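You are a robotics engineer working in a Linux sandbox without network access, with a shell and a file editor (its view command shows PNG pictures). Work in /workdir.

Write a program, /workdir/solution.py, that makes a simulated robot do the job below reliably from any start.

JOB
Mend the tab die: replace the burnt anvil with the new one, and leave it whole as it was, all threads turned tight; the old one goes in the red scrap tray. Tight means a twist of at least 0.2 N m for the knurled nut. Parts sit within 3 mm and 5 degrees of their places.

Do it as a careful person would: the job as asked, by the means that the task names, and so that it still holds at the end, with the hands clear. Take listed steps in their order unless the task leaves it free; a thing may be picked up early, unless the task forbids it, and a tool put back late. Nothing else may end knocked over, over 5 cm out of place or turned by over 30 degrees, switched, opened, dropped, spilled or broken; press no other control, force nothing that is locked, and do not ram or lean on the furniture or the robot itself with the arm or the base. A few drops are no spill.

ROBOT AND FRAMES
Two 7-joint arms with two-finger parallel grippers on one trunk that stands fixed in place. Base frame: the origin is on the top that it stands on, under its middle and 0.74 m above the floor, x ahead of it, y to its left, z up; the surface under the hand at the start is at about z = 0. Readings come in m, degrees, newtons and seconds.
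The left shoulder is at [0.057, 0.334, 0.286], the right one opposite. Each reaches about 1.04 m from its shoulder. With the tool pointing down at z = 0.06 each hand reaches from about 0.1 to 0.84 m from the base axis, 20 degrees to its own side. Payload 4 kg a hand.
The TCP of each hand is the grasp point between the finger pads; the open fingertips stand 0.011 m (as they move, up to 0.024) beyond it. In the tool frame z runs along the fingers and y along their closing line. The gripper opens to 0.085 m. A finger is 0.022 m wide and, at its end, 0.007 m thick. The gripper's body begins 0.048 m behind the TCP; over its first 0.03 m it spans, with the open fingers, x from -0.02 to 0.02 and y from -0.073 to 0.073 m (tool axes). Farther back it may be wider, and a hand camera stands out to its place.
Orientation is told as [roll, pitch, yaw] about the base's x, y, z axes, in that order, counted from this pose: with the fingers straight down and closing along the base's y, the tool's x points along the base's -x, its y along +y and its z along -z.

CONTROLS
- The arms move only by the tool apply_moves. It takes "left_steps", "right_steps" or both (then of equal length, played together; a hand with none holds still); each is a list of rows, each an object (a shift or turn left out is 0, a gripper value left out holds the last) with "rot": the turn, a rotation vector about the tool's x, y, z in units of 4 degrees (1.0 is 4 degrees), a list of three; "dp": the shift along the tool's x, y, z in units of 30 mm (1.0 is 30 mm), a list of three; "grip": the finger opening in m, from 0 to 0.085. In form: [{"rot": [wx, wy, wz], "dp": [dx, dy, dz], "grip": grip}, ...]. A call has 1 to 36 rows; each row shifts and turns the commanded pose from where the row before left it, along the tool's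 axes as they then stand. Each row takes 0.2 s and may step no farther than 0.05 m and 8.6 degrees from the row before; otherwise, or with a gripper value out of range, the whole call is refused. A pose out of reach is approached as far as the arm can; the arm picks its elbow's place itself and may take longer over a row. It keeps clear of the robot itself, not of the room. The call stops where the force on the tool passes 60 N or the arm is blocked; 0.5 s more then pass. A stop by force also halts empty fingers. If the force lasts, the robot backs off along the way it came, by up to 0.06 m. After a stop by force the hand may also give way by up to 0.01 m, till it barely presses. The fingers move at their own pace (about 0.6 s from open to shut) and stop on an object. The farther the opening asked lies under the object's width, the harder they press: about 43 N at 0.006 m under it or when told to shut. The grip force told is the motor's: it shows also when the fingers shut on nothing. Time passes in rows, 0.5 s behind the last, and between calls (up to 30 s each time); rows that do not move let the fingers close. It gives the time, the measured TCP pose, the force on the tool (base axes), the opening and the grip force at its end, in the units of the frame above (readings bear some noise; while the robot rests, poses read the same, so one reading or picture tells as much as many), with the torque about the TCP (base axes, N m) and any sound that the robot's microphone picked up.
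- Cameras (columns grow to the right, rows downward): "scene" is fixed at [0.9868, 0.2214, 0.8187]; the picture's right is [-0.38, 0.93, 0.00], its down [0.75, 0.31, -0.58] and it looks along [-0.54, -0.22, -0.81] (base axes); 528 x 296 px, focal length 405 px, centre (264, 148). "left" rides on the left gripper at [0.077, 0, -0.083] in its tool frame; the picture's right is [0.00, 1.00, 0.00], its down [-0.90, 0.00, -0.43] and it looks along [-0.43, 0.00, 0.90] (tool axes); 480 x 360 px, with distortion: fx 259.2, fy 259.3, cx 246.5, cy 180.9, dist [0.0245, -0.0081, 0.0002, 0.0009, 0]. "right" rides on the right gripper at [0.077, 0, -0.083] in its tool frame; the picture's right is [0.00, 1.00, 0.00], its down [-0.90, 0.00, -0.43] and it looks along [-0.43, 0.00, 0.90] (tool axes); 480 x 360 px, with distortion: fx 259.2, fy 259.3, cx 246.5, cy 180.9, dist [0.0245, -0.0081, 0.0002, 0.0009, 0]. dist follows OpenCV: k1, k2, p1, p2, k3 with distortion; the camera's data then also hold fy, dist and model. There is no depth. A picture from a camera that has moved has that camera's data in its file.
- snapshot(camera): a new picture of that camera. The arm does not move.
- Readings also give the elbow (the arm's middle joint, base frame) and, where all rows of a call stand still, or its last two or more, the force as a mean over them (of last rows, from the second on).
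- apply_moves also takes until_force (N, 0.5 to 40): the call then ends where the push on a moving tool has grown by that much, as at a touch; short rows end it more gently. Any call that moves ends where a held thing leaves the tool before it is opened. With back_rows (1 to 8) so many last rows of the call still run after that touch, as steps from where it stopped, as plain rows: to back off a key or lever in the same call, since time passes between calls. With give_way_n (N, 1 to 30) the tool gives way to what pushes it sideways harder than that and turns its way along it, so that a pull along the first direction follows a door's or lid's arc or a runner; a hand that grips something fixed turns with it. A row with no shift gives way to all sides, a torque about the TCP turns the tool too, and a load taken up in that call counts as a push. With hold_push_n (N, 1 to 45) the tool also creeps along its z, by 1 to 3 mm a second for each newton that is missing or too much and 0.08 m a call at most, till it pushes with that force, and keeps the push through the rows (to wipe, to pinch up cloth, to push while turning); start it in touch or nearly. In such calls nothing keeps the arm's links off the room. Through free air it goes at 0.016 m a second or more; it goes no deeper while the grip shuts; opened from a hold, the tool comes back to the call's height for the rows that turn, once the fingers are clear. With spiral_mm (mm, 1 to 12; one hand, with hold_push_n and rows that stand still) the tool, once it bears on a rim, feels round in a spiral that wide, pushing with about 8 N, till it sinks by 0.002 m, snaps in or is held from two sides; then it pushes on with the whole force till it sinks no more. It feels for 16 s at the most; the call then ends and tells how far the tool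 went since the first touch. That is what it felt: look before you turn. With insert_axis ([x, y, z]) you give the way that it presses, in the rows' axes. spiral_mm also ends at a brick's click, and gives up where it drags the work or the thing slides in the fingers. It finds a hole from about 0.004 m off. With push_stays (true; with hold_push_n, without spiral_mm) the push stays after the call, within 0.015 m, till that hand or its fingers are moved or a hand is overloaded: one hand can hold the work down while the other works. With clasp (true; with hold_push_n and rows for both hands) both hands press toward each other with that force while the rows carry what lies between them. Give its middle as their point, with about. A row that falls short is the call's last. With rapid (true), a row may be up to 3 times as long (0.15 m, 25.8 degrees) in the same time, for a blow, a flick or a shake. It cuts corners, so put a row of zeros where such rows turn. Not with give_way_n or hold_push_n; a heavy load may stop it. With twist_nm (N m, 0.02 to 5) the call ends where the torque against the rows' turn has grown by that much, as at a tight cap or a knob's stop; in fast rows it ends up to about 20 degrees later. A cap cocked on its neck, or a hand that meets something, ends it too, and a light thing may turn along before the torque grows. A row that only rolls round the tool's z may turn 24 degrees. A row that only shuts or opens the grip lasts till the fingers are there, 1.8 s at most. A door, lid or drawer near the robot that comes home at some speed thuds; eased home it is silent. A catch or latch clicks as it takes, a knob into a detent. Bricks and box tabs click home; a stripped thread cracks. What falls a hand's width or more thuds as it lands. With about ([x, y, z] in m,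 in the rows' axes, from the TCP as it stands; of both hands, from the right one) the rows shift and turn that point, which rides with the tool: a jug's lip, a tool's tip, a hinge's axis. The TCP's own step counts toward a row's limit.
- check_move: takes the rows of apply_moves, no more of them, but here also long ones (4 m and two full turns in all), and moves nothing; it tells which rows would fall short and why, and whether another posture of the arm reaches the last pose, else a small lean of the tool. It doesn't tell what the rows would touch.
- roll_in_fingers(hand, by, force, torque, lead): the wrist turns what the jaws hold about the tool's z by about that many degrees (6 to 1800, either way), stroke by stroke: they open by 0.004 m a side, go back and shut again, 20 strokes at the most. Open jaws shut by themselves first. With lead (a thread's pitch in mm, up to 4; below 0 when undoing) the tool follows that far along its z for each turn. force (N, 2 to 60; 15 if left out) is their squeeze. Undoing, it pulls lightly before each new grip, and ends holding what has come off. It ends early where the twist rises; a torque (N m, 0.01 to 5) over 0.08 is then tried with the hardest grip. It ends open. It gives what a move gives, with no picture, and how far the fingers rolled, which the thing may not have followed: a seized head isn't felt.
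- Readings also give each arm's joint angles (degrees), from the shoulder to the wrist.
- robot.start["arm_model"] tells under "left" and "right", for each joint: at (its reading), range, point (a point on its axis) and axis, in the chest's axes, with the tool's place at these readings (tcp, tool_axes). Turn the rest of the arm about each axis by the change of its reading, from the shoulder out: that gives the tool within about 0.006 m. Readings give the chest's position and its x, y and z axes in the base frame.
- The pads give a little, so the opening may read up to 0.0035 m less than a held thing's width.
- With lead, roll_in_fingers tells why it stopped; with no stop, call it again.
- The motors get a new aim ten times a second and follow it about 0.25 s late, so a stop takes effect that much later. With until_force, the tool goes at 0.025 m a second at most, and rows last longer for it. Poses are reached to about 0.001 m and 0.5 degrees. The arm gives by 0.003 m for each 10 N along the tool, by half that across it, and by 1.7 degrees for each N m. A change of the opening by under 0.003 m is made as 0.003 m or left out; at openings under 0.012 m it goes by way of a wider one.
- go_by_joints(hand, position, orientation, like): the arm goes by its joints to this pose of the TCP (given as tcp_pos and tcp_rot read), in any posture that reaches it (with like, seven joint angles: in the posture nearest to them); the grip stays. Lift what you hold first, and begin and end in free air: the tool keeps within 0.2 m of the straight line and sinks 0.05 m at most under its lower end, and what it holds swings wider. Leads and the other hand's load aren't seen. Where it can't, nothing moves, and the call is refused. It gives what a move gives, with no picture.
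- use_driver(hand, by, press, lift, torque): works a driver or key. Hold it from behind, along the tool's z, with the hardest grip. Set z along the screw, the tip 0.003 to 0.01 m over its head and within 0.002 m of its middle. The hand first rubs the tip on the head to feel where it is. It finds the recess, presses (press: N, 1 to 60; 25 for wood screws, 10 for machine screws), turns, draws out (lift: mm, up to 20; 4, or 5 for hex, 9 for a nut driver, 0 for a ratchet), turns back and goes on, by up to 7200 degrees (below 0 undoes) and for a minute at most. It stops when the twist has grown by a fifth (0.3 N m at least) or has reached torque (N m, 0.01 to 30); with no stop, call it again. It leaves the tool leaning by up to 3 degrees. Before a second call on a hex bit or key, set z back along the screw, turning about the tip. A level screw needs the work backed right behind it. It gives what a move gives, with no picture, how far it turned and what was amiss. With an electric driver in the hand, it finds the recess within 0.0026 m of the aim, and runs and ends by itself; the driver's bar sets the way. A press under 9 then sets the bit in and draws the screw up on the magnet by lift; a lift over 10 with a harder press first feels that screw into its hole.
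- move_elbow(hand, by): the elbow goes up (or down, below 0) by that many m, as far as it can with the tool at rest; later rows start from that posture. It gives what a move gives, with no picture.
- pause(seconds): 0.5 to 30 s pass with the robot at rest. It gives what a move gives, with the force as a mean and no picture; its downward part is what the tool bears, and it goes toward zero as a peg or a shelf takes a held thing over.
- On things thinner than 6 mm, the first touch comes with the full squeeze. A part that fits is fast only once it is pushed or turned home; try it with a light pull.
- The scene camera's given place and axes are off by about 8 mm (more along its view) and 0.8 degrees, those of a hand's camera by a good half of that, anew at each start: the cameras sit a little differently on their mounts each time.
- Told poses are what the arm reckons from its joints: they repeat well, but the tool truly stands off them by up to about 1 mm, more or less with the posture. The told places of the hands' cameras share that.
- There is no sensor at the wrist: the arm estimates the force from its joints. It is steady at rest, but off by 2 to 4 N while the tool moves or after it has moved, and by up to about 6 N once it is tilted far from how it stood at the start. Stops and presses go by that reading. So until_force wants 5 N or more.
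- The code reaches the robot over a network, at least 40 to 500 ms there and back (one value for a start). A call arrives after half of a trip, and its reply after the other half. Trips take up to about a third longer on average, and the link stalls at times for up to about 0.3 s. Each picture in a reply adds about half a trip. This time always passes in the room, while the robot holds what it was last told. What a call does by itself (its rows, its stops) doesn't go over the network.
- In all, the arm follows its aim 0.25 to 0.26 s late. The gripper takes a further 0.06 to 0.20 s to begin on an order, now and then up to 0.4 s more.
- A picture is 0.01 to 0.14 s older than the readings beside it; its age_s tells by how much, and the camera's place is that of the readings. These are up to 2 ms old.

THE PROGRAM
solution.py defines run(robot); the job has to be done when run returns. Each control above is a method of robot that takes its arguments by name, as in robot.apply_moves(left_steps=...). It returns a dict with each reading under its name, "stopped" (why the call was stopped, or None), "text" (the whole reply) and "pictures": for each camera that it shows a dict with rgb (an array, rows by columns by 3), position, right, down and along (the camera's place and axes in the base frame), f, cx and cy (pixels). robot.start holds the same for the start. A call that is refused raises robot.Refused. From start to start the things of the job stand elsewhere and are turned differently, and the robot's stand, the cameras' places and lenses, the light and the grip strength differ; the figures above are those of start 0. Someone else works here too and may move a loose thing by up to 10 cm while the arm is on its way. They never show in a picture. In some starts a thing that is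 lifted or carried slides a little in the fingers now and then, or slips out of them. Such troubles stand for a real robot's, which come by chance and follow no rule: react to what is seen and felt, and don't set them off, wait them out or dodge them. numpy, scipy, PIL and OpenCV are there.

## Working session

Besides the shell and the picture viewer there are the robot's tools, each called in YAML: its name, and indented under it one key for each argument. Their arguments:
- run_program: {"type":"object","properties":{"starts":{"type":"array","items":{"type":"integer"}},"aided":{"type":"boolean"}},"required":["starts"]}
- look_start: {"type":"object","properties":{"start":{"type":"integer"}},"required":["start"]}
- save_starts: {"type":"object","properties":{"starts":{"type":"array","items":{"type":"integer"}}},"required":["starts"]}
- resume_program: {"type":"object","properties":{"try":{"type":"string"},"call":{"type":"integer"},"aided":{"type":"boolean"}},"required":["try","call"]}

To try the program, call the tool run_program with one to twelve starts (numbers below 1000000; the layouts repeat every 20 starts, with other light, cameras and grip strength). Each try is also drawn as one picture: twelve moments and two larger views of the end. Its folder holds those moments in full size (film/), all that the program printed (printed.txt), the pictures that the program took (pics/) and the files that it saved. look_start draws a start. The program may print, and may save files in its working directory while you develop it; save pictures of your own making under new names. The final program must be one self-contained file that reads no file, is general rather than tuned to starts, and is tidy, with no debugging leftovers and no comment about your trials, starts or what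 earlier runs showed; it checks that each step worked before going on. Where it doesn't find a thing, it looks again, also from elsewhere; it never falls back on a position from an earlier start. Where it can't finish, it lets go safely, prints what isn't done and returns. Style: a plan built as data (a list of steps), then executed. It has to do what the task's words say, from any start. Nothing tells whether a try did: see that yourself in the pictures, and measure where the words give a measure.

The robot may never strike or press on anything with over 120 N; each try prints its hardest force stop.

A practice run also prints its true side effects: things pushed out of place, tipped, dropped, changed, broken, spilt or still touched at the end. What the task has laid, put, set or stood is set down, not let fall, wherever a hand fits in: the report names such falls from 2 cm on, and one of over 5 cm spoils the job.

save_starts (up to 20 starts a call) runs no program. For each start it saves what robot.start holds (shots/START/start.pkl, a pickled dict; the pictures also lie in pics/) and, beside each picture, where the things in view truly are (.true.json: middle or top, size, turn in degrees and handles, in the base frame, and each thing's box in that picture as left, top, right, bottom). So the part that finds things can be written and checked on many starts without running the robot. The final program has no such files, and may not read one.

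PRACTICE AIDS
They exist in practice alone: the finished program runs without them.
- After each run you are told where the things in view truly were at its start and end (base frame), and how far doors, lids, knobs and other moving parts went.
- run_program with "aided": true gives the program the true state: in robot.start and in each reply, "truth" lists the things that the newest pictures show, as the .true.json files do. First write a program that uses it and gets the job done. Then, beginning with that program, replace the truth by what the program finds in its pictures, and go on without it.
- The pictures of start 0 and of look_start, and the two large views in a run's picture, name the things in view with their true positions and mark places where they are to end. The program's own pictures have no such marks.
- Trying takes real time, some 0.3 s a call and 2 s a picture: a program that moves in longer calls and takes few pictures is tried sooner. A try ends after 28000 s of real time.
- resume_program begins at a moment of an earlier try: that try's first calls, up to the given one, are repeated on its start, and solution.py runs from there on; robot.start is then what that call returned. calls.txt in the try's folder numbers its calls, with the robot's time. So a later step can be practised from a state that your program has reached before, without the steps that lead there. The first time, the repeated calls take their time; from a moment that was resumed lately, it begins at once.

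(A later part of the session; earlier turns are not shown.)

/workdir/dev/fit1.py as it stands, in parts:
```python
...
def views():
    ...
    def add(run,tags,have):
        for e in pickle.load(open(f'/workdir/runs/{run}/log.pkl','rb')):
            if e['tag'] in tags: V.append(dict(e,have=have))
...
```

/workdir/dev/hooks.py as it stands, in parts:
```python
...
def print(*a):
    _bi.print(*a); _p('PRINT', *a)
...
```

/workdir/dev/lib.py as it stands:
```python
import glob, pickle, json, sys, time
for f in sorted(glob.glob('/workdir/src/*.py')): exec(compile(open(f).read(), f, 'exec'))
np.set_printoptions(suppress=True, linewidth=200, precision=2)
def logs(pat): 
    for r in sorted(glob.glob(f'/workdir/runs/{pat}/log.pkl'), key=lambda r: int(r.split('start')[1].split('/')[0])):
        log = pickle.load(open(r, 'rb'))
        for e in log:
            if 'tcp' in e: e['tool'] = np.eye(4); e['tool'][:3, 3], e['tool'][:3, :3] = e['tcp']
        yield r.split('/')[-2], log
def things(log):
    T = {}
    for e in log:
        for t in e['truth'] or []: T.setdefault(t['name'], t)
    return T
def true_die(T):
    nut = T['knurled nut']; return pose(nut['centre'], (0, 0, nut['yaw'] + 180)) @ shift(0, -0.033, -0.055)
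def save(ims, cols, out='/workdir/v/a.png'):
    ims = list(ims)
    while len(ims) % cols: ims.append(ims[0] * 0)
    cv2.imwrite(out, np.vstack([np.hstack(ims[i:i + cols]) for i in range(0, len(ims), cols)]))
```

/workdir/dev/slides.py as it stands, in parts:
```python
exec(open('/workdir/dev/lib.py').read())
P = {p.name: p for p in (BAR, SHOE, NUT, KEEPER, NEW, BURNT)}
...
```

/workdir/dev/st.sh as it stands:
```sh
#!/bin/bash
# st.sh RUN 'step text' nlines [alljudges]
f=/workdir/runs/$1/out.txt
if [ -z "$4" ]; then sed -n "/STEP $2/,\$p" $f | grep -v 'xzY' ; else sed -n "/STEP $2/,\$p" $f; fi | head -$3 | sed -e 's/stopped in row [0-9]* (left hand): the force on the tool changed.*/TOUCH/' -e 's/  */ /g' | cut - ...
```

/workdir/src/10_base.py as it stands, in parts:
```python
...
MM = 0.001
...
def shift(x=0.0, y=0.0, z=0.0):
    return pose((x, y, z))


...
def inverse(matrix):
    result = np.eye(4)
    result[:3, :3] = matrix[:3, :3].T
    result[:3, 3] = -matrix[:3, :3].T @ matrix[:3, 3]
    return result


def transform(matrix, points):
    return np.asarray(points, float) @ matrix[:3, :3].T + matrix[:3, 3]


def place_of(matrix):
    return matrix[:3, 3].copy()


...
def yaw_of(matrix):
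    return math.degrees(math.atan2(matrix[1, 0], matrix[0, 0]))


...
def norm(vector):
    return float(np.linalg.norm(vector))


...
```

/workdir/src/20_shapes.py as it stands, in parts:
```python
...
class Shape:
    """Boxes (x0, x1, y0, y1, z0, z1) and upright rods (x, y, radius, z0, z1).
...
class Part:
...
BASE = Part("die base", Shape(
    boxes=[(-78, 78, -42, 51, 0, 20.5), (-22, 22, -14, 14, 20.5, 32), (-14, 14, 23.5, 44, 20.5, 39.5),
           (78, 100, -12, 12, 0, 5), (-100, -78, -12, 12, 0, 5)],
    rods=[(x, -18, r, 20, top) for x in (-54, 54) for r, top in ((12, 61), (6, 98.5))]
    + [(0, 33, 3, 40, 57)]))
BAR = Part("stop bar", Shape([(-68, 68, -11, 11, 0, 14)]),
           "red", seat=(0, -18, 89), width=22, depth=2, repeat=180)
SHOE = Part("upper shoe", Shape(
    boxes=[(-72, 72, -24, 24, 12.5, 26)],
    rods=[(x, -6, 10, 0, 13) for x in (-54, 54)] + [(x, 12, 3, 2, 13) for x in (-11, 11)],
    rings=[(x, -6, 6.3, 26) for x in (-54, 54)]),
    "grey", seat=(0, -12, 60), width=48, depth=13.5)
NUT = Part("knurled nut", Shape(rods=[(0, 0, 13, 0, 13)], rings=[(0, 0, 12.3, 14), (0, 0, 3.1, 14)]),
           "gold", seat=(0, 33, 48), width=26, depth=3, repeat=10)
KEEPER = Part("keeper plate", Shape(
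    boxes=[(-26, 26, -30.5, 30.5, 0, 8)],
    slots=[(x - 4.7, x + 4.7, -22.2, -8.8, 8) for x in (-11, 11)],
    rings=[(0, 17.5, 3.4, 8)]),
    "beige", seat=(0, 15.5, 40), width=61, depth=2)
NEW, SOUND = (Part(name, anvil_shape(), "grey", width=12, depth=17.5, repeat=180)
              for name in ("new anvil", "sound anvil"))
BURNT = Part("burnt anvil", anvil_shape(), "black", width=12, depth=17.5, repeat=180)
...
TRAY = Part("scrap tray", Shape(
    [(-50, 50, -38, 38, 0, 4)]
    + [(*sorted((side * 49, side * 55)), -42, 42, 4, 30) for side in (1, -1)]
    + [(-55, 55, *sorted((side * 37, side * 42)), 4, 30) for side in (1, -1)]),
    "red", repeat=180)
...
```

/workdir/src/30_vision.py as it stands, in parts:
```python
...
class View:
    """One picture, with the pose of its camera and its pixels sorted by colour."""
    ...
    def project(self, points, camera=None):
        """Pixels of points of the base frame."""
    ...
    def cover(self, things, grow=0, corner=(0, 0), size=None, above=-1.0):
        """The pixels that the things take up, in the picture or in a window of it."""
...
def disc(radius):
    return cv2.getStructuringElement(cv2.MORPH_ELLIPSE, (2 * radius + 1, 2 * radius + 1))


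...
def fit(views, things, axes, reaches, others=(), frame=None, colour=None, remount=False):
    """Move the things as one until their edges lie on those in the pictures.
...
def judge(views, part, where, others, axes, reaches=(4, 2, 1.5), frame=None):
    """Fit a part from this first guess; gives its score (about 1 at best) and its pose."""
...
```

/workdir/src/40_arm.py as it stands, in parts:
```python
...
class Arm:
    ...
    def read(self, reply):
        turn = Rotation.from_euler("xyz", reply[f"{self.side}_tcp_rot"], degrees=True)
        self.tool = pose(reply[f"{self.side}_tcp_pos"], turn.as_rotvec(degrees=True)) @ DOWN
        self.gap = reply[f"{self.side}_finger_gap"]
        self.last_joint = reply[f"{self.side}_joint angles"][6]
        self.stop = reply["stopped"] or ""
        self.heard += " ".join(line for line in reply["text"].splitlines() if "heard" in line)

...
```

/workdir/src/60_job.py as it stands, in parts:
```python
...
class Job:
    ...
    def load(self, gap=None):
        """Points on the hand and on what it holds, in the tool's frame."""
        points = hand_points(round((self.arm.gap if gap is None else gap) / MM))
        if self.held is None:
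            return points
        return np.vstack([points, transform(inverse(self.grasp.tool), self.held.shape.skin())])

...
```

```bash
cd /workdir && dev/st.sh 017_start2 'turn the knurled' 62 | tail -52; echo; dev/st.sh 017_start4 'turn the knurled' 36 | tail -27
```

```text
 #176 apply [622.2 305.8 26. ] [ -0.1 -0.1 -177.3] F [-0.1 -0.5 0. ] gap 0.0255 
 #177 apply [622.9 305.4 45.7] [ -0.1 -0.1 -177.3] F [-1.3 -0.1 -0.7] gap 0.0255 
 #178 apply [419.2 359.2 79.3] [ 0.1 0. -65.2] F [-0.2 -2.6 1.6] gap 0.0252 
 #179 picture 49
 GRASP knurled nut slide [-0.9 -0. -0.3] [ 0. -0.8 0. ] err [ 1. -1.2 -1.4] yaw -41.2 tilt 0.8/0
 #180 apply [419.2 359.1 79.3] [ 0. 0.4 -65. ] F [ 0.8 -4.1 1.1] gap 0.0252 
 #181 apply {'until_force': 10} [419.2 359.1 79.3] [ 0. 0.3 -65. ] F [ 0.7 -4.3 1.9] gap 0.0252 TOUCH
 FEEL left 5.2
 #182 roll_ {'by': 230, 'force': 20, 'lead': 1.0, 'torque': 0.45} [418.3 361.3 78.6] [ 0.7 -0.2 65.2] F [-0.3 -0.1 0.8] gap 0.038 fingers rolled: 230.0
 #183 apply [419.7 358.2 78.8] [ 0.1 0.1 -61.2] F [-1. 0.4 0.7] gap 0.038 
 #184 roll_ {'by': 230, 'force': 20, 'lead': 1.0, 'torque': 0.45} [419.2 360.3 77.9] [-0.1 -0.1 68.9] F [-0.8 -1. 0.3] gap 0.038 fingers rolled: 230.0
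 #185 apply [419.2 360.3 78.8] [ 0.3 0. -61.1] F [-0.5 0.1 1.5] gap 0.038 
 #186 roll_ {'by': 230, 'force': 20, 'lead': 1.0, 'torque': 0.45} [418.5 358.4 78.1] [-0.1 -0.1 68.9] F [ 0.3 -0.6 1. ] gap 0.0383 fingers rolled: 230.0
 #187 apply [417.9 358. 78.2] [ 0.1 0.1 -61. ] F [ 0.2 -0.1 1.2] gap 0.0383 
 #188 roll_ {'by': 230, 'force': 20, 'lead': 1.0, 'torque': 0.45} [419.2 359.7 77.8] [-0.2 -0.5 68.7] F [-0.9 -0.2 0.6] gap 0.038 fingers rolled: 230.0
 #189 apply [419.2 360.2 78. ] [ -0.3 -0.2 -61.2] F [ 0. -0.4 0.5] gap 0.038 
 #190 roll_ {'by': 230, 'force': 20, 'lead': 1.0, 'torque': 0.45} [418.7 358.5 77.1] [ 0.2 0.3 68.6] F [-0.3 -0.5 0.6] gap 0.038 fingers rolled: 230.0
 #191 apply [418.6 358.2 77. ] [ -0.1 -0.1 -60.9] F [-0.9 0.1 0.9] gap 0.038 
 #192 roll_ {'by': 230, 'force': 20, 'lead': 1.0, 'torque': 0.45} [419.2 359.8 76.6] [-0.1 -0.2 68.9] F [-0.4 0.4 0.9] gap 0.0383 fingers rolled: 230.0
 #193 apply [419.6 360.2 76.4] [ -0.4 -0.1 -60.9] F [-0.7 0.9 0. ] gap 0.0383 
 #194 roll_ {'by': 230, 'force': 20, 'lead': 1.0, 'torque': 0.45} [418.6 358.5 76.3] [ 0. 0. 68.9] F [-0.7 0.1 0.9] gap 0.038 fingers rolled: 230.0
 #195 apply [417.9 358.2 76.2] [ -0.1 -0.4 -61. ] F [ 0.1 -0.8 0.4] gap 0.038 
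 #196 roll_ {'by': 230, 'force': 20, 'lead': 1.0, 'torque': 0.45} [419.1 359. 75.7] [ 0.5 0.1 69. ] F [-1. 0.2 0.7] gap 0.038 fingers rolled: 230.0
 #197 apply [418.7 358.3 75.5] [ 0. -0.1 -61.3] F [-1.3 0.4 1.1] gap 0.038 
 #198 roll_ {'by': 230, 'force': 20, 'lead': 1.0, 'torque': 0.45} [419.2 359.6 75. ] [ 0.1 -0.1 68.8] F [-0.4 -0.3 1.1] gap 0.0383 fingers rolled: 230.0
 #199 apply [419. 359.8 74.9] [ -0.1 -0.2 -61.3] F [ 0.1 -0.4 0.7] gap 0.0383 
 #200 roll_ {'by': 230, 'force': 20, 'lead': 1.0, 'torque': 0.45} [418.7 358.8 73.4] [ 0. -0.2 -115.3] F [-0.4 0. 1. ] gap 0.038 the twist at the wrist rose to the torque asked for fingers r
 #201 apply [418.6 358.9 109.4] [ 0. -0.2 -115.3] F [-0.7 -0.4 -0.2] gap 0.038 
 #202 apply [418.4 357. 144.9] [ 0. -0.3 -115.3] F [-0.1 0.1 0.6] gap 0.0847 
 #203 picture 50
 judge knurled nut xyzZ n=1 0.86 moved 6.5 0.1 err [1.6 2.7 5.2] yaw 56.0 tilt 0.0/0
PRINT turn the knurled nut tight: the knurled nut does not sit in its place
 #204 apply [418.3 357. 144.8] [ 0. -0.3 -115.3] F [-0.1 0.1 0.6] gap 0.0847 
 #205 apply [418.6 356.8 175. ] [ 0. -0.3 -115.3] F [-1.2 -0.5 0. ] gap 0.0847 
 #206 apply [420.2 361.5 181. ] [ -0.3 0.1 -176. ] F [-0.7 0.3 -0.2] gap 0.0847 
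 #207 picture 51
 judge knurled nut xyZ n=1 0.96 moved 2.6 56.4 err [2.5 0.2 5.2] yaw -0.3 tilt 0.0/0
 judge knurled nut xyZ n=1 0.96 moved 2.6 56.4 err [2.5 0.2 5.2] yaw -0.3 tilt 0.0/0
 #208 apply [420.7 359.5 96.2] [ -0.1 0.1 -176.5] F [0.4 0.1 1.1] gap 0.0423 
 #209 picture 52
 judge knurled nut xyZ n=1 0.66 moved 0.4 2.1 err [2.9 0.1 5.2] yaw -2.4 tilt 0.0/0
 #210 apply [422. 359.3 96.3] [ 0.4 0. -176. ] F [-1. -0.2 1.5] gap 0.0423 
 #211 apply {'until_force': 10} [421.7 359.2 79.6] [ 0.3 -0.1 -176. ] F [0.1 0.1 2.2] gap 0.0423 
 FEEL left 0.0
 #212 apply [421.8 359.5 79.7] [ 0.3 0. -176. ] F [-0.3 1.7 1.4] gap 0.0252 
 #213 apply [422.3 358.9 100.2] [ 0.4 0. -176.1] F [-0.3 0.4 0.2] gap 0.0 stopped in row 5 (left hand): the held thing left the tool; the commanded pose is now the 
PRINT turn the knurled nut tight: the knurled nut slipped out of the fingers
 #214 apply [422.3 359.1 100.1] [ 0.3 0. -176.1] F [-0.4 0.4 0.2] gap 0.0159 
 #215 apply [422.2 358.8 130.5] [ 0.4 0. -176.1] F [ 0.5 -0.4 -0.8] gap 0.0159 
 #216 apply [421. 358.7 180.6] [ 0.1 0.1 -176.1] F [0. 0.5 0.2] gap 0.0847 
 #217 picture 53
 judge knurled nut xyZ n=1 0.97 moved 0.4 18.0 err [2.1 0.3 5.2] yaw -18.3 tilt 0.0/0

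 #193 apply {'until_force': 10} [577.9 -97.3 25.8] [ 0.2 -0.1 144.2] F [-0.3 -0.8 0.9] gap 0.0425 
 FEEL left 0.0
 #194 apply [577.9 -97. 25.9] [ -0.2 -0.2 144.6] F [-0.1 -1.4 1.1] gap 0.0261 
 #195 apply [577.4 -97.4 45.7] [ -0.2 -0.2 144.6] F [-0.1 -0.7 -0.4] gap 0.0261 
 #196 apply [501.1 59.4 81.5] [ 0.1 0. -100.1] F [-1.4 0.5 8.3] gap 0.0261 
 #197 picture 53
 GRASP knurled nut slide [-1.8 0. 1.7] [-0. -4.5 -0. ] err [ 0.1 -3.3 -3.9] yaw -61.1 tilt 4.5/3
 #198 apply [501. 57.7 81.8] [ 0.2 4.3 -100.3] F [ 0. -1.5 6.5] gap 0.0261 
 #199 apply {'until_force': 10} [501.6 58.6 81.6] [ -0.2 4.1 -100.1] F [ 0.6 -1. 2.1] gap 0.0261 TOUCH
 FEEL left 5.4
 #200 roll_ {'by': 230, 'force': 20, 'lead': 1.0, 'torque': 0.45} [502.2 59.4 82.1] [ 3.5 -2.6 30.4] F [-0.3 -1.1 1.1] gap 0.0382 fingers rolled: 230.0
 #201 apply [501.9 59.3 82.1] [ 0. 0.2 -97.2] F [-0.3 -0.6 0.1] gap 0.0382 
 #202 roll_ {'by': 230, 'force': 20, 'lead': 1.0, 'torque': 0.45} [503.2 56. 84.8] [-0.1 -0.1 32.8] F [ 0.1 -0.4 -0.5] gap 0.0378 fingers rolled: 230.0
 #203 apply [500.7 58.4 82.4] [ 0.4 0. -97.4] F [-0.7 -1.9 1.5] gap 0.0378 
 #204 roll_ {'by': 230, 'force': 20, 'lead': 1.0, 'torque': 0.45} [501.2 59.3 82.3] [ 0. -0.2 32.8] F [0.5 0.7 0.2] gap 0.0222 fingers rolled: 230.0
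 #205 apply [500.9 58.8 81.8] [ -0.2 -0.1 -97.5] F [ 0.9 -0.7 -0.8] gap 0.0222 
 #206 roll_ {'by': 230, 'force': 20, 'lead': 1.0, 'torque': 0.45} [500.9 58.8 81.9] [ -0.2 -0.1 -97.5] F [ 1. -0.9 -0.8] gap 0.0 the jaws are shut, and hold nothing fingers rolled: 0.0
 #207 apply [501.3 58.7 81.9] [ 0.3 -0.2 -97. ] F [ 1.3 -0.7 -0.7] gap 0.0 
 #208 roll_ {'by': 230, 'force': 20, 'lead': 1.0, 'torque': 0.45} [501.3 58.7 81.8] [ 0.3 -0.2 -97. ] F [ 1.2 -0.8 -0.7] gap 0.0 the jaws are shut, and hold nothing fingers rolled: 0.0
 #209 apply [501.3 58.6 81.7] [ -0.1 0.4 -97. ] F [ 1.1 -1. -0.6] gap 0.0 
 #210 roll_ {'by': 230, 'force': 20, 'lead': 1.0, 'torque': 0.45} [501.3 58.5 81.8] [ -0.1 0.4 -97. ] F [ 1.4 -0.8 -0.6] gap 0.0 the jaws are shut, and hold nothing fingers rolled: 0.0
 #211 apply [501.4 58.7 81.8] [ -0.2 -0.1 -97. ] F [ 1. -0.5 0.4] gap 0.0 
 #212 roll_ {'by': 230, 'force': 20, 'lead': 1.0, 'torque': 0.45} [501.4 58.7 81.8] [ -0.2 -0.1 -97. ] F [ 1. -0.7 0.4] gap 0.0 the jaws are shut, and hold nothing fingers rolled: 0.0
 #213 apply [501.3 58.6 81.9] [ 0.3 -0.2 -97. ] F [ 0.3 -0.8 0.2] gap 0.0 
 #214 roll_ {'by': 230, 'force': 20, 'lead': 1.0, 'torque': 0.45} [501.3 58.7 81.8] [ 0.3 -0.2 -97. ] F [ 0.4 -0.8 0.3] gap 0.0 the jaws are shut, and hold nothing fingers rolled: 0.0
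 #215 apply [500.8 57.7 81.9] [ -0.1 0.4 -97. ] F [ 0.3 -1.2 -0.2] gap 0.0 
 #216 roll_ {'by': 230, 'force': 20, 'lead': 1.0, 'torque': 0.45} [500.9 57.8 82. ] [ -0.1 0.4 -97. ] F [ 0.1 -1.2 0. ] gap 0.0 the jaws are shut, and hold nothing fingers rolled: 0.0
```

```bash
cd /workdir && dev/st.sh 017_start12 'put back the keeper' 30 | tail -27; echo; dev/st.sh 017_start7 'turn the knurled' 28 | tail -19;  echo; dev/st.sh 017_start3 'put the burnt' 40 | tail -22; cat runs/017_start10/out.txt | head -12 | cut -c1-200
```

```text
 judge keeper plate xyZ n=1 0.91 moved 0.9 0.1 err [0.3 0.5 0. ] yaw 0.2 tilt 0.0/0
 #174 apply [351.7 160.4 29. ] [ 0.3 0. -179.9] F [1.1 0.8 1.9] gap 0.0772 
 #175 picture 48
 judge keeper plate xyZ n=1 0.88 moved 0.4 0.0 err [-0. 0.7 0. ] yaw 0.1 tilt 0.0/0
 #176 apply [350.4 159.9 29.1] [ 0.3 0. -179.9] F [0.4 0.6 1.9] gap 0.0772 
 #177 apply {'until_force': 10} [350.2 160. 20.7] [ 0.3 0. -179.9] F [1.8 1.1 2.1] gap 0.0772 
 FEEL left 0.7
 #178 apply [350.3 160. 20.7] [ -0.2 0.2 -179.8] F [2.3 0.8 2.1] gap 0.0608 
 #179 apply [350.3 160.1 40.9] [ -0.1 0.2 -179.8] F [ 3.1 2. -0.6] gap 0.0608 
 #180 apply [500.2 40.3 82.2] [ -0.1 0.2 -179.9] F [ 0.5 1.9 -0.4] gap 0.0608 
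 #181 picture 49
 GRASP keeper plate slide [ 1. 0. -2.3] [0. 1. 0.] err [1.8 0.7 2. ] yaw 0.2 tilt 1.3/0
 #182 apply [498.2 40.1 81.8] [ 0.4 -1.1 -179.9] F [1.4 0.9 0.5] gap 0.0608 
 #183 apply {'until_force': 10} [499. 39.6 61.1] [ 0. -0.6 -179.9] F [3.2 0.5 2. ] gap 0.0608 TOUCH
 FEEL left 2.7
 #184 apply [498.7 40.5 80.8] [ 0.5 -0.9 -179.9] F [0. 0.4 0.5] gap 0.0608 
 #185 picture 50
 GRASP keeper plate slide [-0. -0. 0.] [0. 0. 0.] err [1.9 0.8 2.5] yaw 0.2 tilt 0.3/1
 #186 apply [498.4 39.7 80.5] [ 0.3 -1.3 -179.9] F [ 1.7 -0.5 0.4] gap 0.0608 
 #187 apply {'until_force': 10} [499.1 39.6 61.1] [ -0.1 -0.8 -179.9] F [2.6 1.6 2.1] gap 0.0608 TOUCH
 FEEL left 2.6
 #188 apply [497.7 40.2 80.5] [ 0.6 -1.7 -180. ] F [1.2 0.3 1.8] gap 0.0608 
 #189 picture 51
 GRASP keeper plate slide [ 0. -0. -0.] [0. 0.2 0. ] err [1.9 1.2 1.8] yaw 0.2 tilt 0.5/2
 #190 apply [497.7 40.1 80.5] [ 0.4 -1.1 179.5] F [1.2 0.1 1.3] gap 0.0608 
 #191 apply {'until_force': 10} [498.8 39.9 60.9] [ 0.1 -0.6 179.8] F [ 1.8 -0.2 2.4] gap 0.0608 TOUCH
 FEEL left 2.4

 #186 apply {'until_force': 10} [467. 134.9 26.3] [ -0.1 0.1 149.4] F [-0.4 0.1 -0.4] gap 0.0416 
 FEEL left 0.0
 #187 apply [466.6 134.6 26.7] [ 0.3 -0.1 149.4] F [-0.5 0.3 -0.7] gap 0.026 
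 #188 apply [467.2 134.6 47. ] [ 0.3 -0.1 149.4] F [ 0.9 -0.6 -1.9] gap 0.026 
 #189 apply [602.3 107.2 83.1] [ 0.5 -0.2 -85.2] F [-2.6 -0.1 4.8] gap 0.0256 
 #190 picture 51
 GRASP knurled nut slide [ 1.4 -0. -4.1] [ 0. 2.5 -0. ] err [-0.6 3.2 3. ] yaw -7.1 tilt 2.3/0
 #191 apply [602.3 107.1 83.2] [ 0.6 -2.5 -84.5] F [-1.9 1. 4.3] gap 0.0256 
 #192 apply {'until_force': 10} [601.4 106.1 82.9] [ 0.1 -2.2 -85. ] F [-0.7 0.1 0.1] gap 0.0256 TOUCH
 FEEL left 12.2
 #193 apply [601.7 106.1 82.9] [ 0.3 -2.7 -84.9] F [-3.2 1.1 7.6] gap 0.0256 
 #194 picture 52
 GRASP knurled nut slide [-0.6 -0. -0.2] [0. 2.7 0. ] err [-0.6 3.7 3.1] yaw -6.9 tilt 2.5/0
 #195 apply [601.8 106.8 83. ] [ 0.6 -5.1 -84.8] F [-0.9 0.9 7.1] gap 0.0256 
 #196 apply {'until_force': 10} [600.9 106.1 81.6] [ 0.6 -5.2 -84.7] F [-0.8 -1. -1. ] gap 0.0256 TOUCH
 FEEL left 11.2
 #197 apply [600.8 105.9 81.6] [ 0.1 -5.4 -84.7] F [-2.9 -0.1 5.5] gap 0.0256 
 #198 picture 53
 GRASP knurled nut slide [-1.3 0. -0.6] [-0. 5.4 -0. ] err [-0.9 3. 2.5] yaw -5.5 tilt 5.2/3

 FEEL left -0.7
 #120 apply [538.2 75.9 65.3] [ -0.1 0.3 -179.9] F [ 2.4 -2.9 1.3] gap 0.012 
 #121 apply [538.1 77.1 84.4] [ -0.4 0.3 -179.9] F [0.9 1.1 0.4] gap 0.0 stopped in row 5 (left hand): the held thing left the tool; the commanded pose is now the 
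PRINT put the burnt anvil in the scrap tray: the burnt anvil slipped out of the fingers
 #122 apply [538.1 77.1 84.3] [ -0.4 0.2 -179.9] F [0.9 1.1 0.3] gap 0.016 
 #123 apply [537.6 77.4 114.7] [ -0.4 0.2 -179.9] F [0.9 1.1 1.6] gap 0.016 
 #124 apply [717.7 43.5 154.2] [ 9.2 17.6 -175.9] F [-0.3 1.9 0. ] gap 0.0853 
 #125 picture 32
 judge scrap tray xyZ n=1 0.70 moved 0.1 0.1 err [-1. 0.9 0. ] yaw 0.0 tilt 0.0/0
PRINT dark 0 389
 #126 apply [538.3 74.7 151.2] [ 0.2 0.5 -179.9] F [0.8 0.7 0.4] gap 0.0853 
 #127 picture 33
 judge burnt anvil xyZ n=1 0.48 moved 1.4 0.0 err [-1.7 6.9 -2.3] yaw -1.0 tilt 0.0/52
 #128 apply [538.3 75. 151.6] [ 0.3 0. 81.6] F [0.7 1.5 0.7] gap 0.0853 
 #129 picture 34
 #130 apply [538.2 74.2 151.9] [ 0.2 0. -138.6] F [0.6 0.5 0.6] gap 0.0853 
 #131 picture 35
 judge burnt anvil xyZ n=3 0.47 moved 1.4 0.0 err [-1.8 6.8 -2.3] yaw -1.0 tilt 0.0/52
 #132 apply [549.5 68.8 250.4] [ -0.4 -0.3 151.8] F [ 1.4 1.5 -0.2] gap 0.0853 
 #133 picture 36
 #134 apply [555.7 86.3 250.3] [ 0.3 0. -118. ] F [ 0.2 0.7 -0.1] gap 0.0853 
 #135 picture 37
STEP find the die cpu 1
  #1 apply  [472.9 267.1 310.6] [0. 0. 0.] F [0. 0. 0.] gap 0.0853 
  #2 go_by {'position': [0.36019999999999996, -0.2815, 0.4959], 'orientation': [0, 0, -60], 'like': [10, 10, 0, 70, 0, 100, 100]} [472.9 267.1 310.6] [0. 0. 0.] F [0. 0. 0.] gap 0.0853 
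  #3 apply  [620.9  -7.1 299.5] [ -0.2   0.2 148.7] F [ 0.2 -0.1 -1.1] gap 0.0853 
  #4 picture 0
  #5 apply  [549.   17.  170.7] [ 0.2 -0.1 94.9] F [ 1.5 -1.3  0.1] gap 0.0853 
  #6 picture 1
  #7 apply  [642.7  76.8 189.9] [ -0.2   0.2 149.8] F [-1.5 -0.8 -0.9] gap 0.0853 
  #8 picture 2
  #9 apply  [577.6  66.2 170.5] [   0.2    0.  -155. ] F [1.5 0.5 0. ] gap 0.0853 
  #10 picture 3
PRINT find the die: the die cannot be seen from enough sides
```

```bash
cd /workdir && python - <<'EOF'
exec(open('dev/lib.py').read())
ims=[]
def c(run,i,x0=150,y0=80,x1=350,y1=260):
    log=pickle.load(open(f'runs/{run}/log.pkl','rb')); e=log[i]
    im=cv2.resize(e['pic']['rgb'][y0:y1,x0:x1][::-1,::-1,::-1].copy(),None,fx=2.4,fy=2.4,interpolation=cv2.INTER_CUBIC)
    cv2.putText(im,f"{run} {i}",(5,15),0,0.5,(0,255,255),1); ims.append(im)
    print(run,i,[(t['name'],t['centre'],t['yaw'],t['tilt']) for t in e['truth'] if 'anvil' in t['name'] and 'holder' not in t['name']])
for i in (33,34,35): c('017_start3',i)
c('017_start0',46); c('017_start1',42); c('017_start6',41)
save(ims,3)
EOF
```

```text
017_start3 33 [('anvil', [0.561, 0.075, 0.038], 180.0, 0), ('new anvil', [0.474, -0.117, 0.014], 171.0, 0), ('burnt anvil', [0.539, 0.07, 0.04], -179.0, 52)]
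017_start3 34 [('anvil', [0.561, 0.075, 0.038], 180.0, 0), ('new anvil', [0.474, -0.117, 0.014], 171.0, 0), ('burnt anvil', [0.539, 0.07, 0.04], -179.0, 52)]
017_start3 35 [('anvil', [0.561, 0.075, 0.038], 180.0, 0), ('new anvil', [0.474, -0.117, 0.014], 171.0, 0), ('burnt anvil', [0.539, 0.07, 0.04], -179.0, 52)]
017_start0 46 [('anvil', [0.511, 0.025, 0.038], 180.0, 0), ('new anvil', [0.489, 0.025, 0.038], 1.0, 0)]
017_start1 42 [('anvil', [0.511, 0.075, 0.038], 180.0, 0), ('new anvil', [0.484, 0.075, 0.038], 180.0, 48)]
017_start6 41 [('anvil', [0.511, 0.025, 0.038], 180.0, 0), ('new anvil', [0.489, 0.025, 0.038], 180.0, 0)]
```

View /workdir/v/a.png

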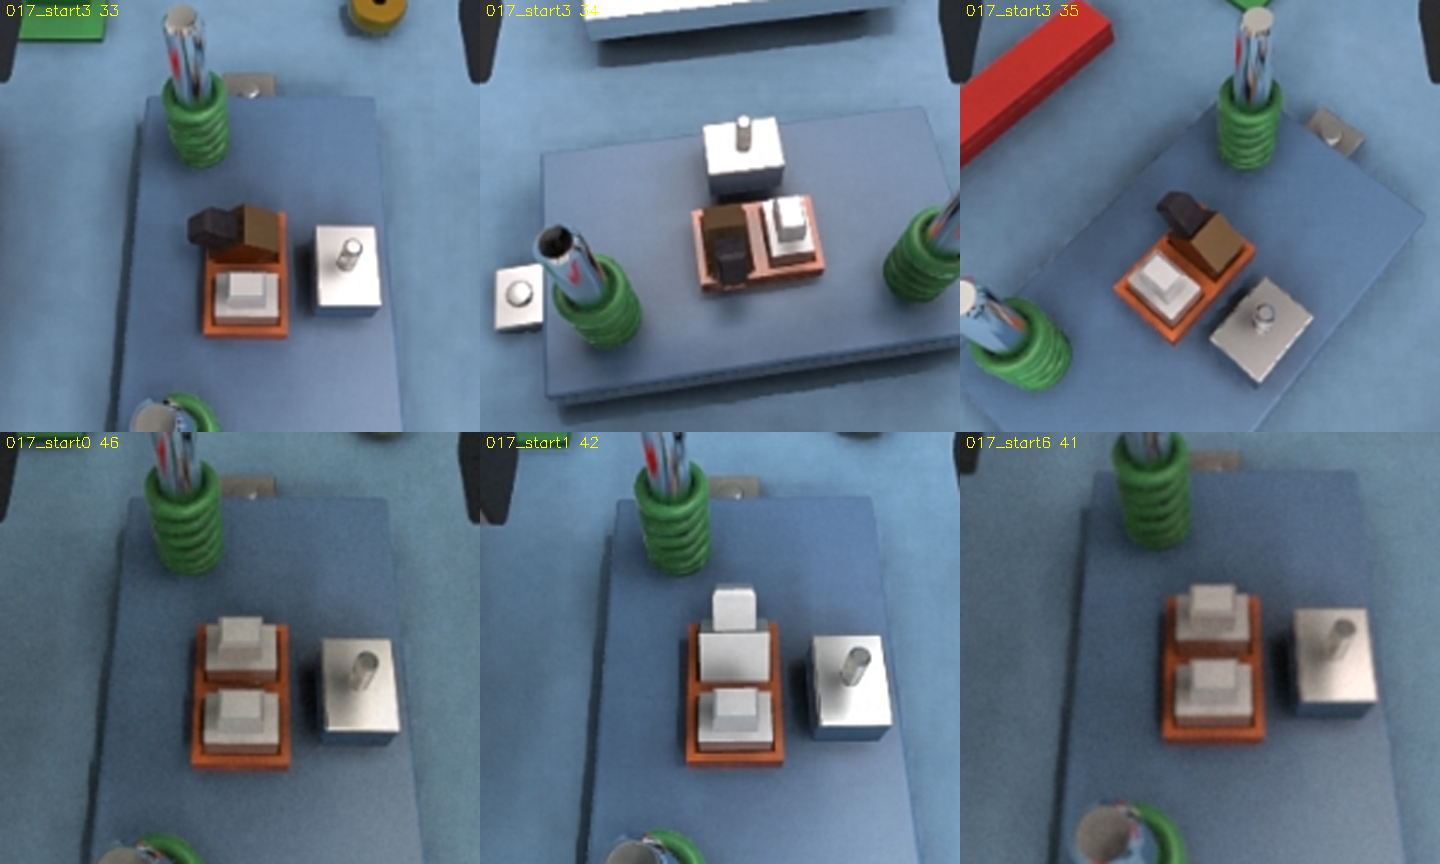

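```bash
cd /workdir && cat > dev/t1.py <<'EOF'
exec(open('/workdir/dev/lib.py').read())
P = {p.name: p for p in (BASE, BAR, SHOE, NUT, KEEPER, NEW, BURNT, SOUND, TRAY)}
pieces = {
 'plate': Shape([(-78, 78, -42, 51, 0, 20.5)]), 'holder': Shape([(-22, 22, -14, 14, 20.5, 32)]), 'block': Shape([(-14, 14, 23.5, 44, 20.5, 39.5)]),
 'stud': Shape(rods=[(0,33,3,40,57)], rings=[(0,33,2.7,57)]), 'pillars': Shape(rods=[(x,-18,6,20,98.5) for x in (-54,54)], rings=[(x,-18,5.6,98.5) for x in (-54,54)]),
 'sound': Shape([(4,18,-10,10,24,40),(7,15,-6,6,40,51.5)]), 'burnt': Shape([(-18,-4,-10,10,24,40),(-15,-7,-6,6,40,51.5)])}
R = {k: [] for k in pieces}
for run, log in logs('017_*'):
    idx = [i for i, e in enumerate(log) if e['tag'].startswith(('tell', 'put the burnt')) and not e['held'] and norm(View(e['pic']).tool[:2,3]-e['places']['die base'][:2,3])<0.03][:5]
    if len(idx) < 5: continue
    views = [View(log[i]['pic'], log[i]['gap'], log[i]['mount'], log[i]['tint']) for i in idx]
    die = log[idx[0]]['places']['die base']; T = true_die(things(log))
    print(run, 'die err', place_of(inverse(T) @ die) * 1000, round(yaw_of(inverse(T) @ die), 2))
    for k, sh in pieces.items():
        oth = [(Part(n, s), die) for n, s in pieces.items() if n != k]
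        th, sup = fit(views, [(Part(k, sh), die)], 'xyz', (3, 2, 1.5), oth, frame=die)
        R[k].append(np.r_[place_of(inverse(die) @ th[0][1]) * 1000, sup])
for k, v in R.items(): print(k, np.median(v, 0), np.std(v, 0))
EOF
python dev/t1.py
```

```text
017_start0 die err [ 0.07 -0.44  0.  ] 0.1
017_start1 die err [ 1.04  0.27 -0.  ] 0.09
017_start2 die err [ 0.17 -0.26 -0.  ] 0.11
017_start3 die err [-0.7   0.57 -0.  ] -0.02
017_start4 die err [ 1.27  0.52 -0.  ] 0.04
017_start5 die err [ 0.2   0.82 -0.  ] -0.06
017_start6 die err [0.11 0.33 0.  ] 0.04
017_start7 die err [0.58 0.2  0.  ] 0.08
017_start9 die err [-0.44  1.   -0.  ] 0.03
017_start11 die err [ 0.17 -0.23  0.  ] 0.06
017_start12 die err [0.48 0.5  0.  ] 0.08
plate [-0.13  0.18  0.16  0.59] [0.17 0.16 0.32 0.04]
holder [-0.52  0.09  0.32  0.75] [0.15 0.11 0.46 0.03]
block [-0.21 -0.15 -0.06  0.74] [0.11 0.16 0.3  0.03]
stud [-0.74  0.76 -1.03  0.65] [0.43 0.42 0.88 0.03]
pillars [-0.14 -0.28 -2.06  0.53] [0.17 0.19 0.19 0.05]
sound [-0.36  0.4   0.43  0.73] [0.09 0.22 0.36 0.02]
burnt [-0.03  0.33  0.02  0.69] [0.16 0.24 0.24 0.03]
```

```bash
cd /workdir && cat > dev/t2.py <<'EOF'
exec(open('/workdir/dev/lib.py').read())
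P = {p.name: p for p in (BASE, BAR, SHOE, NUT, KEEPER, NEW, BURNT, SOUND, TRAY)}
N = {'upper shoe': 'upper die shoe'}
for run, log in logs('01[67]_*'):
    T = true_die(things(log)); prev = None
    for i, e in enumerate(log):
        first = e['held'] and not prev; prev = e['held']
        if not first or e['held'][0] == 'burnt anvil': continue
        part = P[e['held'][0]]; v = View(e['pic'], e['gap'], e['mount'], e['tint'])
        others = [(P[n], w) for n, w in e['places'].items()]
        t = next(t for t in e['truth'] if t['name'] == N.get(part.name, part.name))
        nom = v.tool @ inverse(e['held'][1]); mid = (part.shape.corners.min(0) + part.shape.corners.max(0)) / 2
        res = [judge([v], part, v.tool @ shift(z=z * MM) @ inverse(e['held'][1]), others, 'z', (3, 1.5), v.tool) for z in (-3, 0, 3, 6, 9, 12)]
        s, w = max(res, key=lambda r: r[0])
        dz = (inverse(v.tool) @ w)[2, 3] - (inverse(v.tool) @ nom)[2, 3]
        line = f"{run[4:]} {i} {part.name[:6]} s {s:.2f} dz {dz*1000:.1f} zerr {(transform(w, mid)[2] - t['centre'][2])*1000:.1f}"
        die = e['places']['die base']
        if norm(place_of(nom)[:2] - place_of(die)[:2]) < 0.04:
            on = [(p, x) for p, x in others if norm(place_of(x)[:2] - place_of(die)[:2]) < 0.04]
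            on.sort(key=lambda it: it[0] is BASE)
            th, sup = fit([v], on, 'xy', (3, 2, 1.5), [(part, w)])
            d2 = th[-1][1]
            true_rel = (np.array(t['centre']) - place_of(T))[:2]
            line += f" | sup {sup:.2f} err global {((transform(w, mid) - place_of(die))[:2] - true_rel) * 1000} local {((transform(w, mid) - place_of(d2))[:2] - true_rel) * 1000}"
            print(line)
        elif abs(dz) > 1.5 * MM or abs(transform(w, mid)[2] - t['centre'][2]) > 1.5 * MM or s < 0.5: print(line)
EOF
python dev/t2.py
```

```text
start0 45 new an s 0.58 dz -1.1 zerr 0.3 | sup 0.71 err global [ 0.35 -0.07] local [ 0.99 -0.39]
start0 51 new an s 0.54 dz 0.4 zerr 0.7 | sup 0.71 err global [ 0.85 -0.14] local [ 1.47 -0.18]
start1 41 new an s 0.54 dz 0.6 zerr 0.2 | sup 0.75 err global [-0.9   0.07] local [-0.19 -0.36]
start1 47 new an s 0.69 dz -3.6 zerr 7.3 | sup 0.70 err global [5.39 0.66] local [6.05 0.7 ]
start2 14 stop b s 0.79 dz -1.7 zerr 1.3
start2 22 knurle s 0.67 dz 1.9 zerr 0.2
start2 41 new an s 0.48 dz 0.2 zerr 0.9 | sup 0.71 err global [ 0.55 -0.21] local [1.53 0.26]
start2 45 keeper s 0.88 dz -0.8 zerr 0.3 | sup 0.53 err global [ 0.42 -0.24] local [ 0.22 -0.34]
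start2 49 knurle s 0.87 dz -1.5 zerr -0.2 | sup 0.66 err global [ 0.23 -0.06] local [-0.28  0.01]
start3 18 upper  s 0.84 dz 2.4 zerr 0.6
start3 21 knurle s 0.72 dz 7.4 zerr -0.1
start4 21 knurle s 0.77 dz 4.5 zerr -2.5
start4 21 knurle s 0.75 dz 3.6 zerr -1.0
start4 45 new an s 0.51 dz -0.2 zerr -0.4 | sup 0.68 err global [-1.04 -0.94] local [ 0.26 -0.02]
start4 49 keeper s 0.86 dz -0.2 zerr -0.6 | sup 0.55 err global [-0.55 -0.69] local [ 0.23 -0.01]
start4 53 knurle s 0.84 dz -1.8 zerr -0.5 | sup 0.63 err global [-0.56 -0.58] local [ 0.06 -0.35]
start5 14 stop b s 0.68 dz 3.2 zerr 0.1
start5 21 knurle s 0.66 dz 3.1 zerr 0.4
start5 44 new an s 0.61 dz 1.8 zerr 0.4
start5 49 new an s 0.48 dz 1.7 zerr -0.0 | sup 0.74 err global [ 0.03 -0.24] local [ 0.57 -0.47]
start6 21 knurle s 0.70 dz 3.0 zerr -1.0
start6 40 new an s 0.59 dz -0.8 zerr 0.9 | sup 0.72 err global [-0.55 -0.47] local [ 0.   -0.17]
start6 46 new an s 0.48 dz -0.9 zerr 2.7 | sup 0.71 err global [ 1.99 -0.36] local [ 2.64 -0.38]
start6 52 new an s 0.45 dz -0.6 zerr 2.6 | sup 0.72 err global [0.87 0.05] local [1.61 0.03]
start7 24 knurle s 0.69 dz 3.8 zerr -0.2
start7 43 new an s 0.56 dz -0.1 zerr 0.0 | sup 0.71 err global [ 0.4  -0.11] local [ 0.98 -0.28]
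start7 47 keeper s 0.87 dz -0.2 zerr 0.9 | sup 0.63 err global [-0.26  0.68] local [0.18 0.37]
start7 51 knurle s 0.76 dz -1.6 zerr 0.5 | sup 0.61 err global [-0.94  0.71] local [-0.79  0.98]
start8 39 new an s 0.47 dz -1.6 zerr 0.3
start8 44 new an s 0.51 dz -0.3 zerr -0.7 | sup 0.73 err global [ 0.07 -0.78] local [ 0.66 -0.24]
start8 48 keeper s 0.90 dz -1.0 zerr 0.4 | sup 0.58 err global [ 0.29 -0.12] local [ 0.2 -0.2]
start8 52 knurle s 0.88 dz -0.3 zerr 0.3 | sup 0.52 err global [-0.27 -0.02] local [-0.96  0.62]
start8 56 upper  s 0.71 dz -1.1 zerr 1.1 | sup 0.67 err global [0.91 0.26] local [0.73 0.56]
start8 60 stop b s 0.73 dz -1.3 zerr 0.7 | sup 0.65 err global [ 0.55 -0.28] local [ 0.45 -0.14]
start9 22 knurle s 0.73 dz 2.7 zerr -0.6
start9 41 new an s 0.52 dz 0.0 zerr -0.4 | sup 0.70 err global [-0.18 -0.09] local [0.23 0.41]
start11 14 stop b s 0.72 dz 1.6 zerr -1.0
start11 21 knurle s 0.70 dz 1.5 zerr 0.0
start11 41 new an s 0.46 dz -0.7 zerr 0.6 | sup 0.79 err global [-0.47 -0.07] local [ 0.34 -0.35]
start12 21 knurle s 0.72 dz 1.8 zerr -0.5
start12 25 keeper s 0.89 dz 3.9 zerr 0.4
start12 45 new an s 0.46 dz 1.9 zerr -1.2 | sup 0.73 err global [-1.56  0.17] local [-0.72  0.34]
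start12 49 keeper s 0.74 dz -0.6 zerr 0.3 | sup 0.59 err global [0.06 0.19] local [0.11 0.23]
```

```bash
cd /workdir && grep -h "heard" runs/01[67]_*/out.txt | sed 's/.*heard/heard/' | sort | uniq -c; python - <<'EOF'
exec(open('dev/lib.py').read())
P = {p.name: p for p in (BASE, BAR, SHOE, NUT, KEEPER, NEW, BURNT, SOUND, TRAY)}
ims=[]
for run, log in logs('017_*'):
    idx=[i for i,e in enumerate(log) if e['tag'].startswith('undo')]
    if not idx: continue
    e=log[idx[0]]; v=View(e['pic'],e['gap'],e['mount'],e['tint'])
    soft=cv2.GaussianBlur(np.float32(e['pic']['rgb']),(0,0),0.8)+8
    w,r=np.moveaxis(np.log(soft[...,:1]/soft[...,[2,1]])-v.table_tint,2,0)
    nut=v.cover([(NUT,e['places']['knurled nut'])]); k=v.cover([(KEEPER,e['places']['keeper plate'])])&~cv2.dilate(nut.astype('uint8'),disc(3)).astype(bool)
    print(run,'nut',np.percentile(w[nut],[10,30,50,70,90]),'keeper',np.percentile(w[k],[10,50,90,97]))
    c=v.project(transform(e['places']['keeper plate'],[0,0,0])).astype(int)
    ims.append(cv2.resize(e['pic']['rgb'][c[1]-60:c[1]+60,c[0]-60:c[0]+60][::-1,::-1,::-1].copy(),None,fx=2,fy=2))
save(ims,6)
EOF
```

```text
     14 heard: pop
      1 heard: snap
017_start0 nut [0.75 1.19 1.47 1.59 1.68] keeper [0.47 0.62 0.63 0.64]
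017_start1 nut [0.73 1.19 1.48 1.59 1.67] keeper [0.47 0.62 0.63 0.64]
017_start2 nut [0.71 0.92 1.11 1.39 1.58] keeper [0.49 0.62 0.64 0.65]
017_start3 nut [0.74 1.18 1.46 1.57 1.64] keeper [0.45 0.6  0.61 0.62]
017_start4 nut [0.74 1.2  1.43 1.57 1.67] keeper [0.48 0.63 0.64 0.65]
017_start5 nut [0.74 1.23 1.55 1.66 1.7 ] keeper [0.47 0.63 0.64 0.65]
017_start6 nut [0.75 1.05 1.26 1.48 1.61] keeper [0.48 0.62 0.63 0.63]
017_start7 nut [0.72 1.22 1.57 1.68 1.71] keeper [0.47 0.63 0.64 0.65]
017_start9 nut [0.62 0.7  0.82 0.93 1.09] keeper [0.45 0.6  0.61 0.62]
017_start11 nut [0.73 1.26 1.54 1.65 1.69] keeper [0.45 0.63 0.64 0.65]
017_start12 nut [0.74 1.2  1.46 1.59 1.68] keeper [0.47 0.62 0.63 0.64]
```

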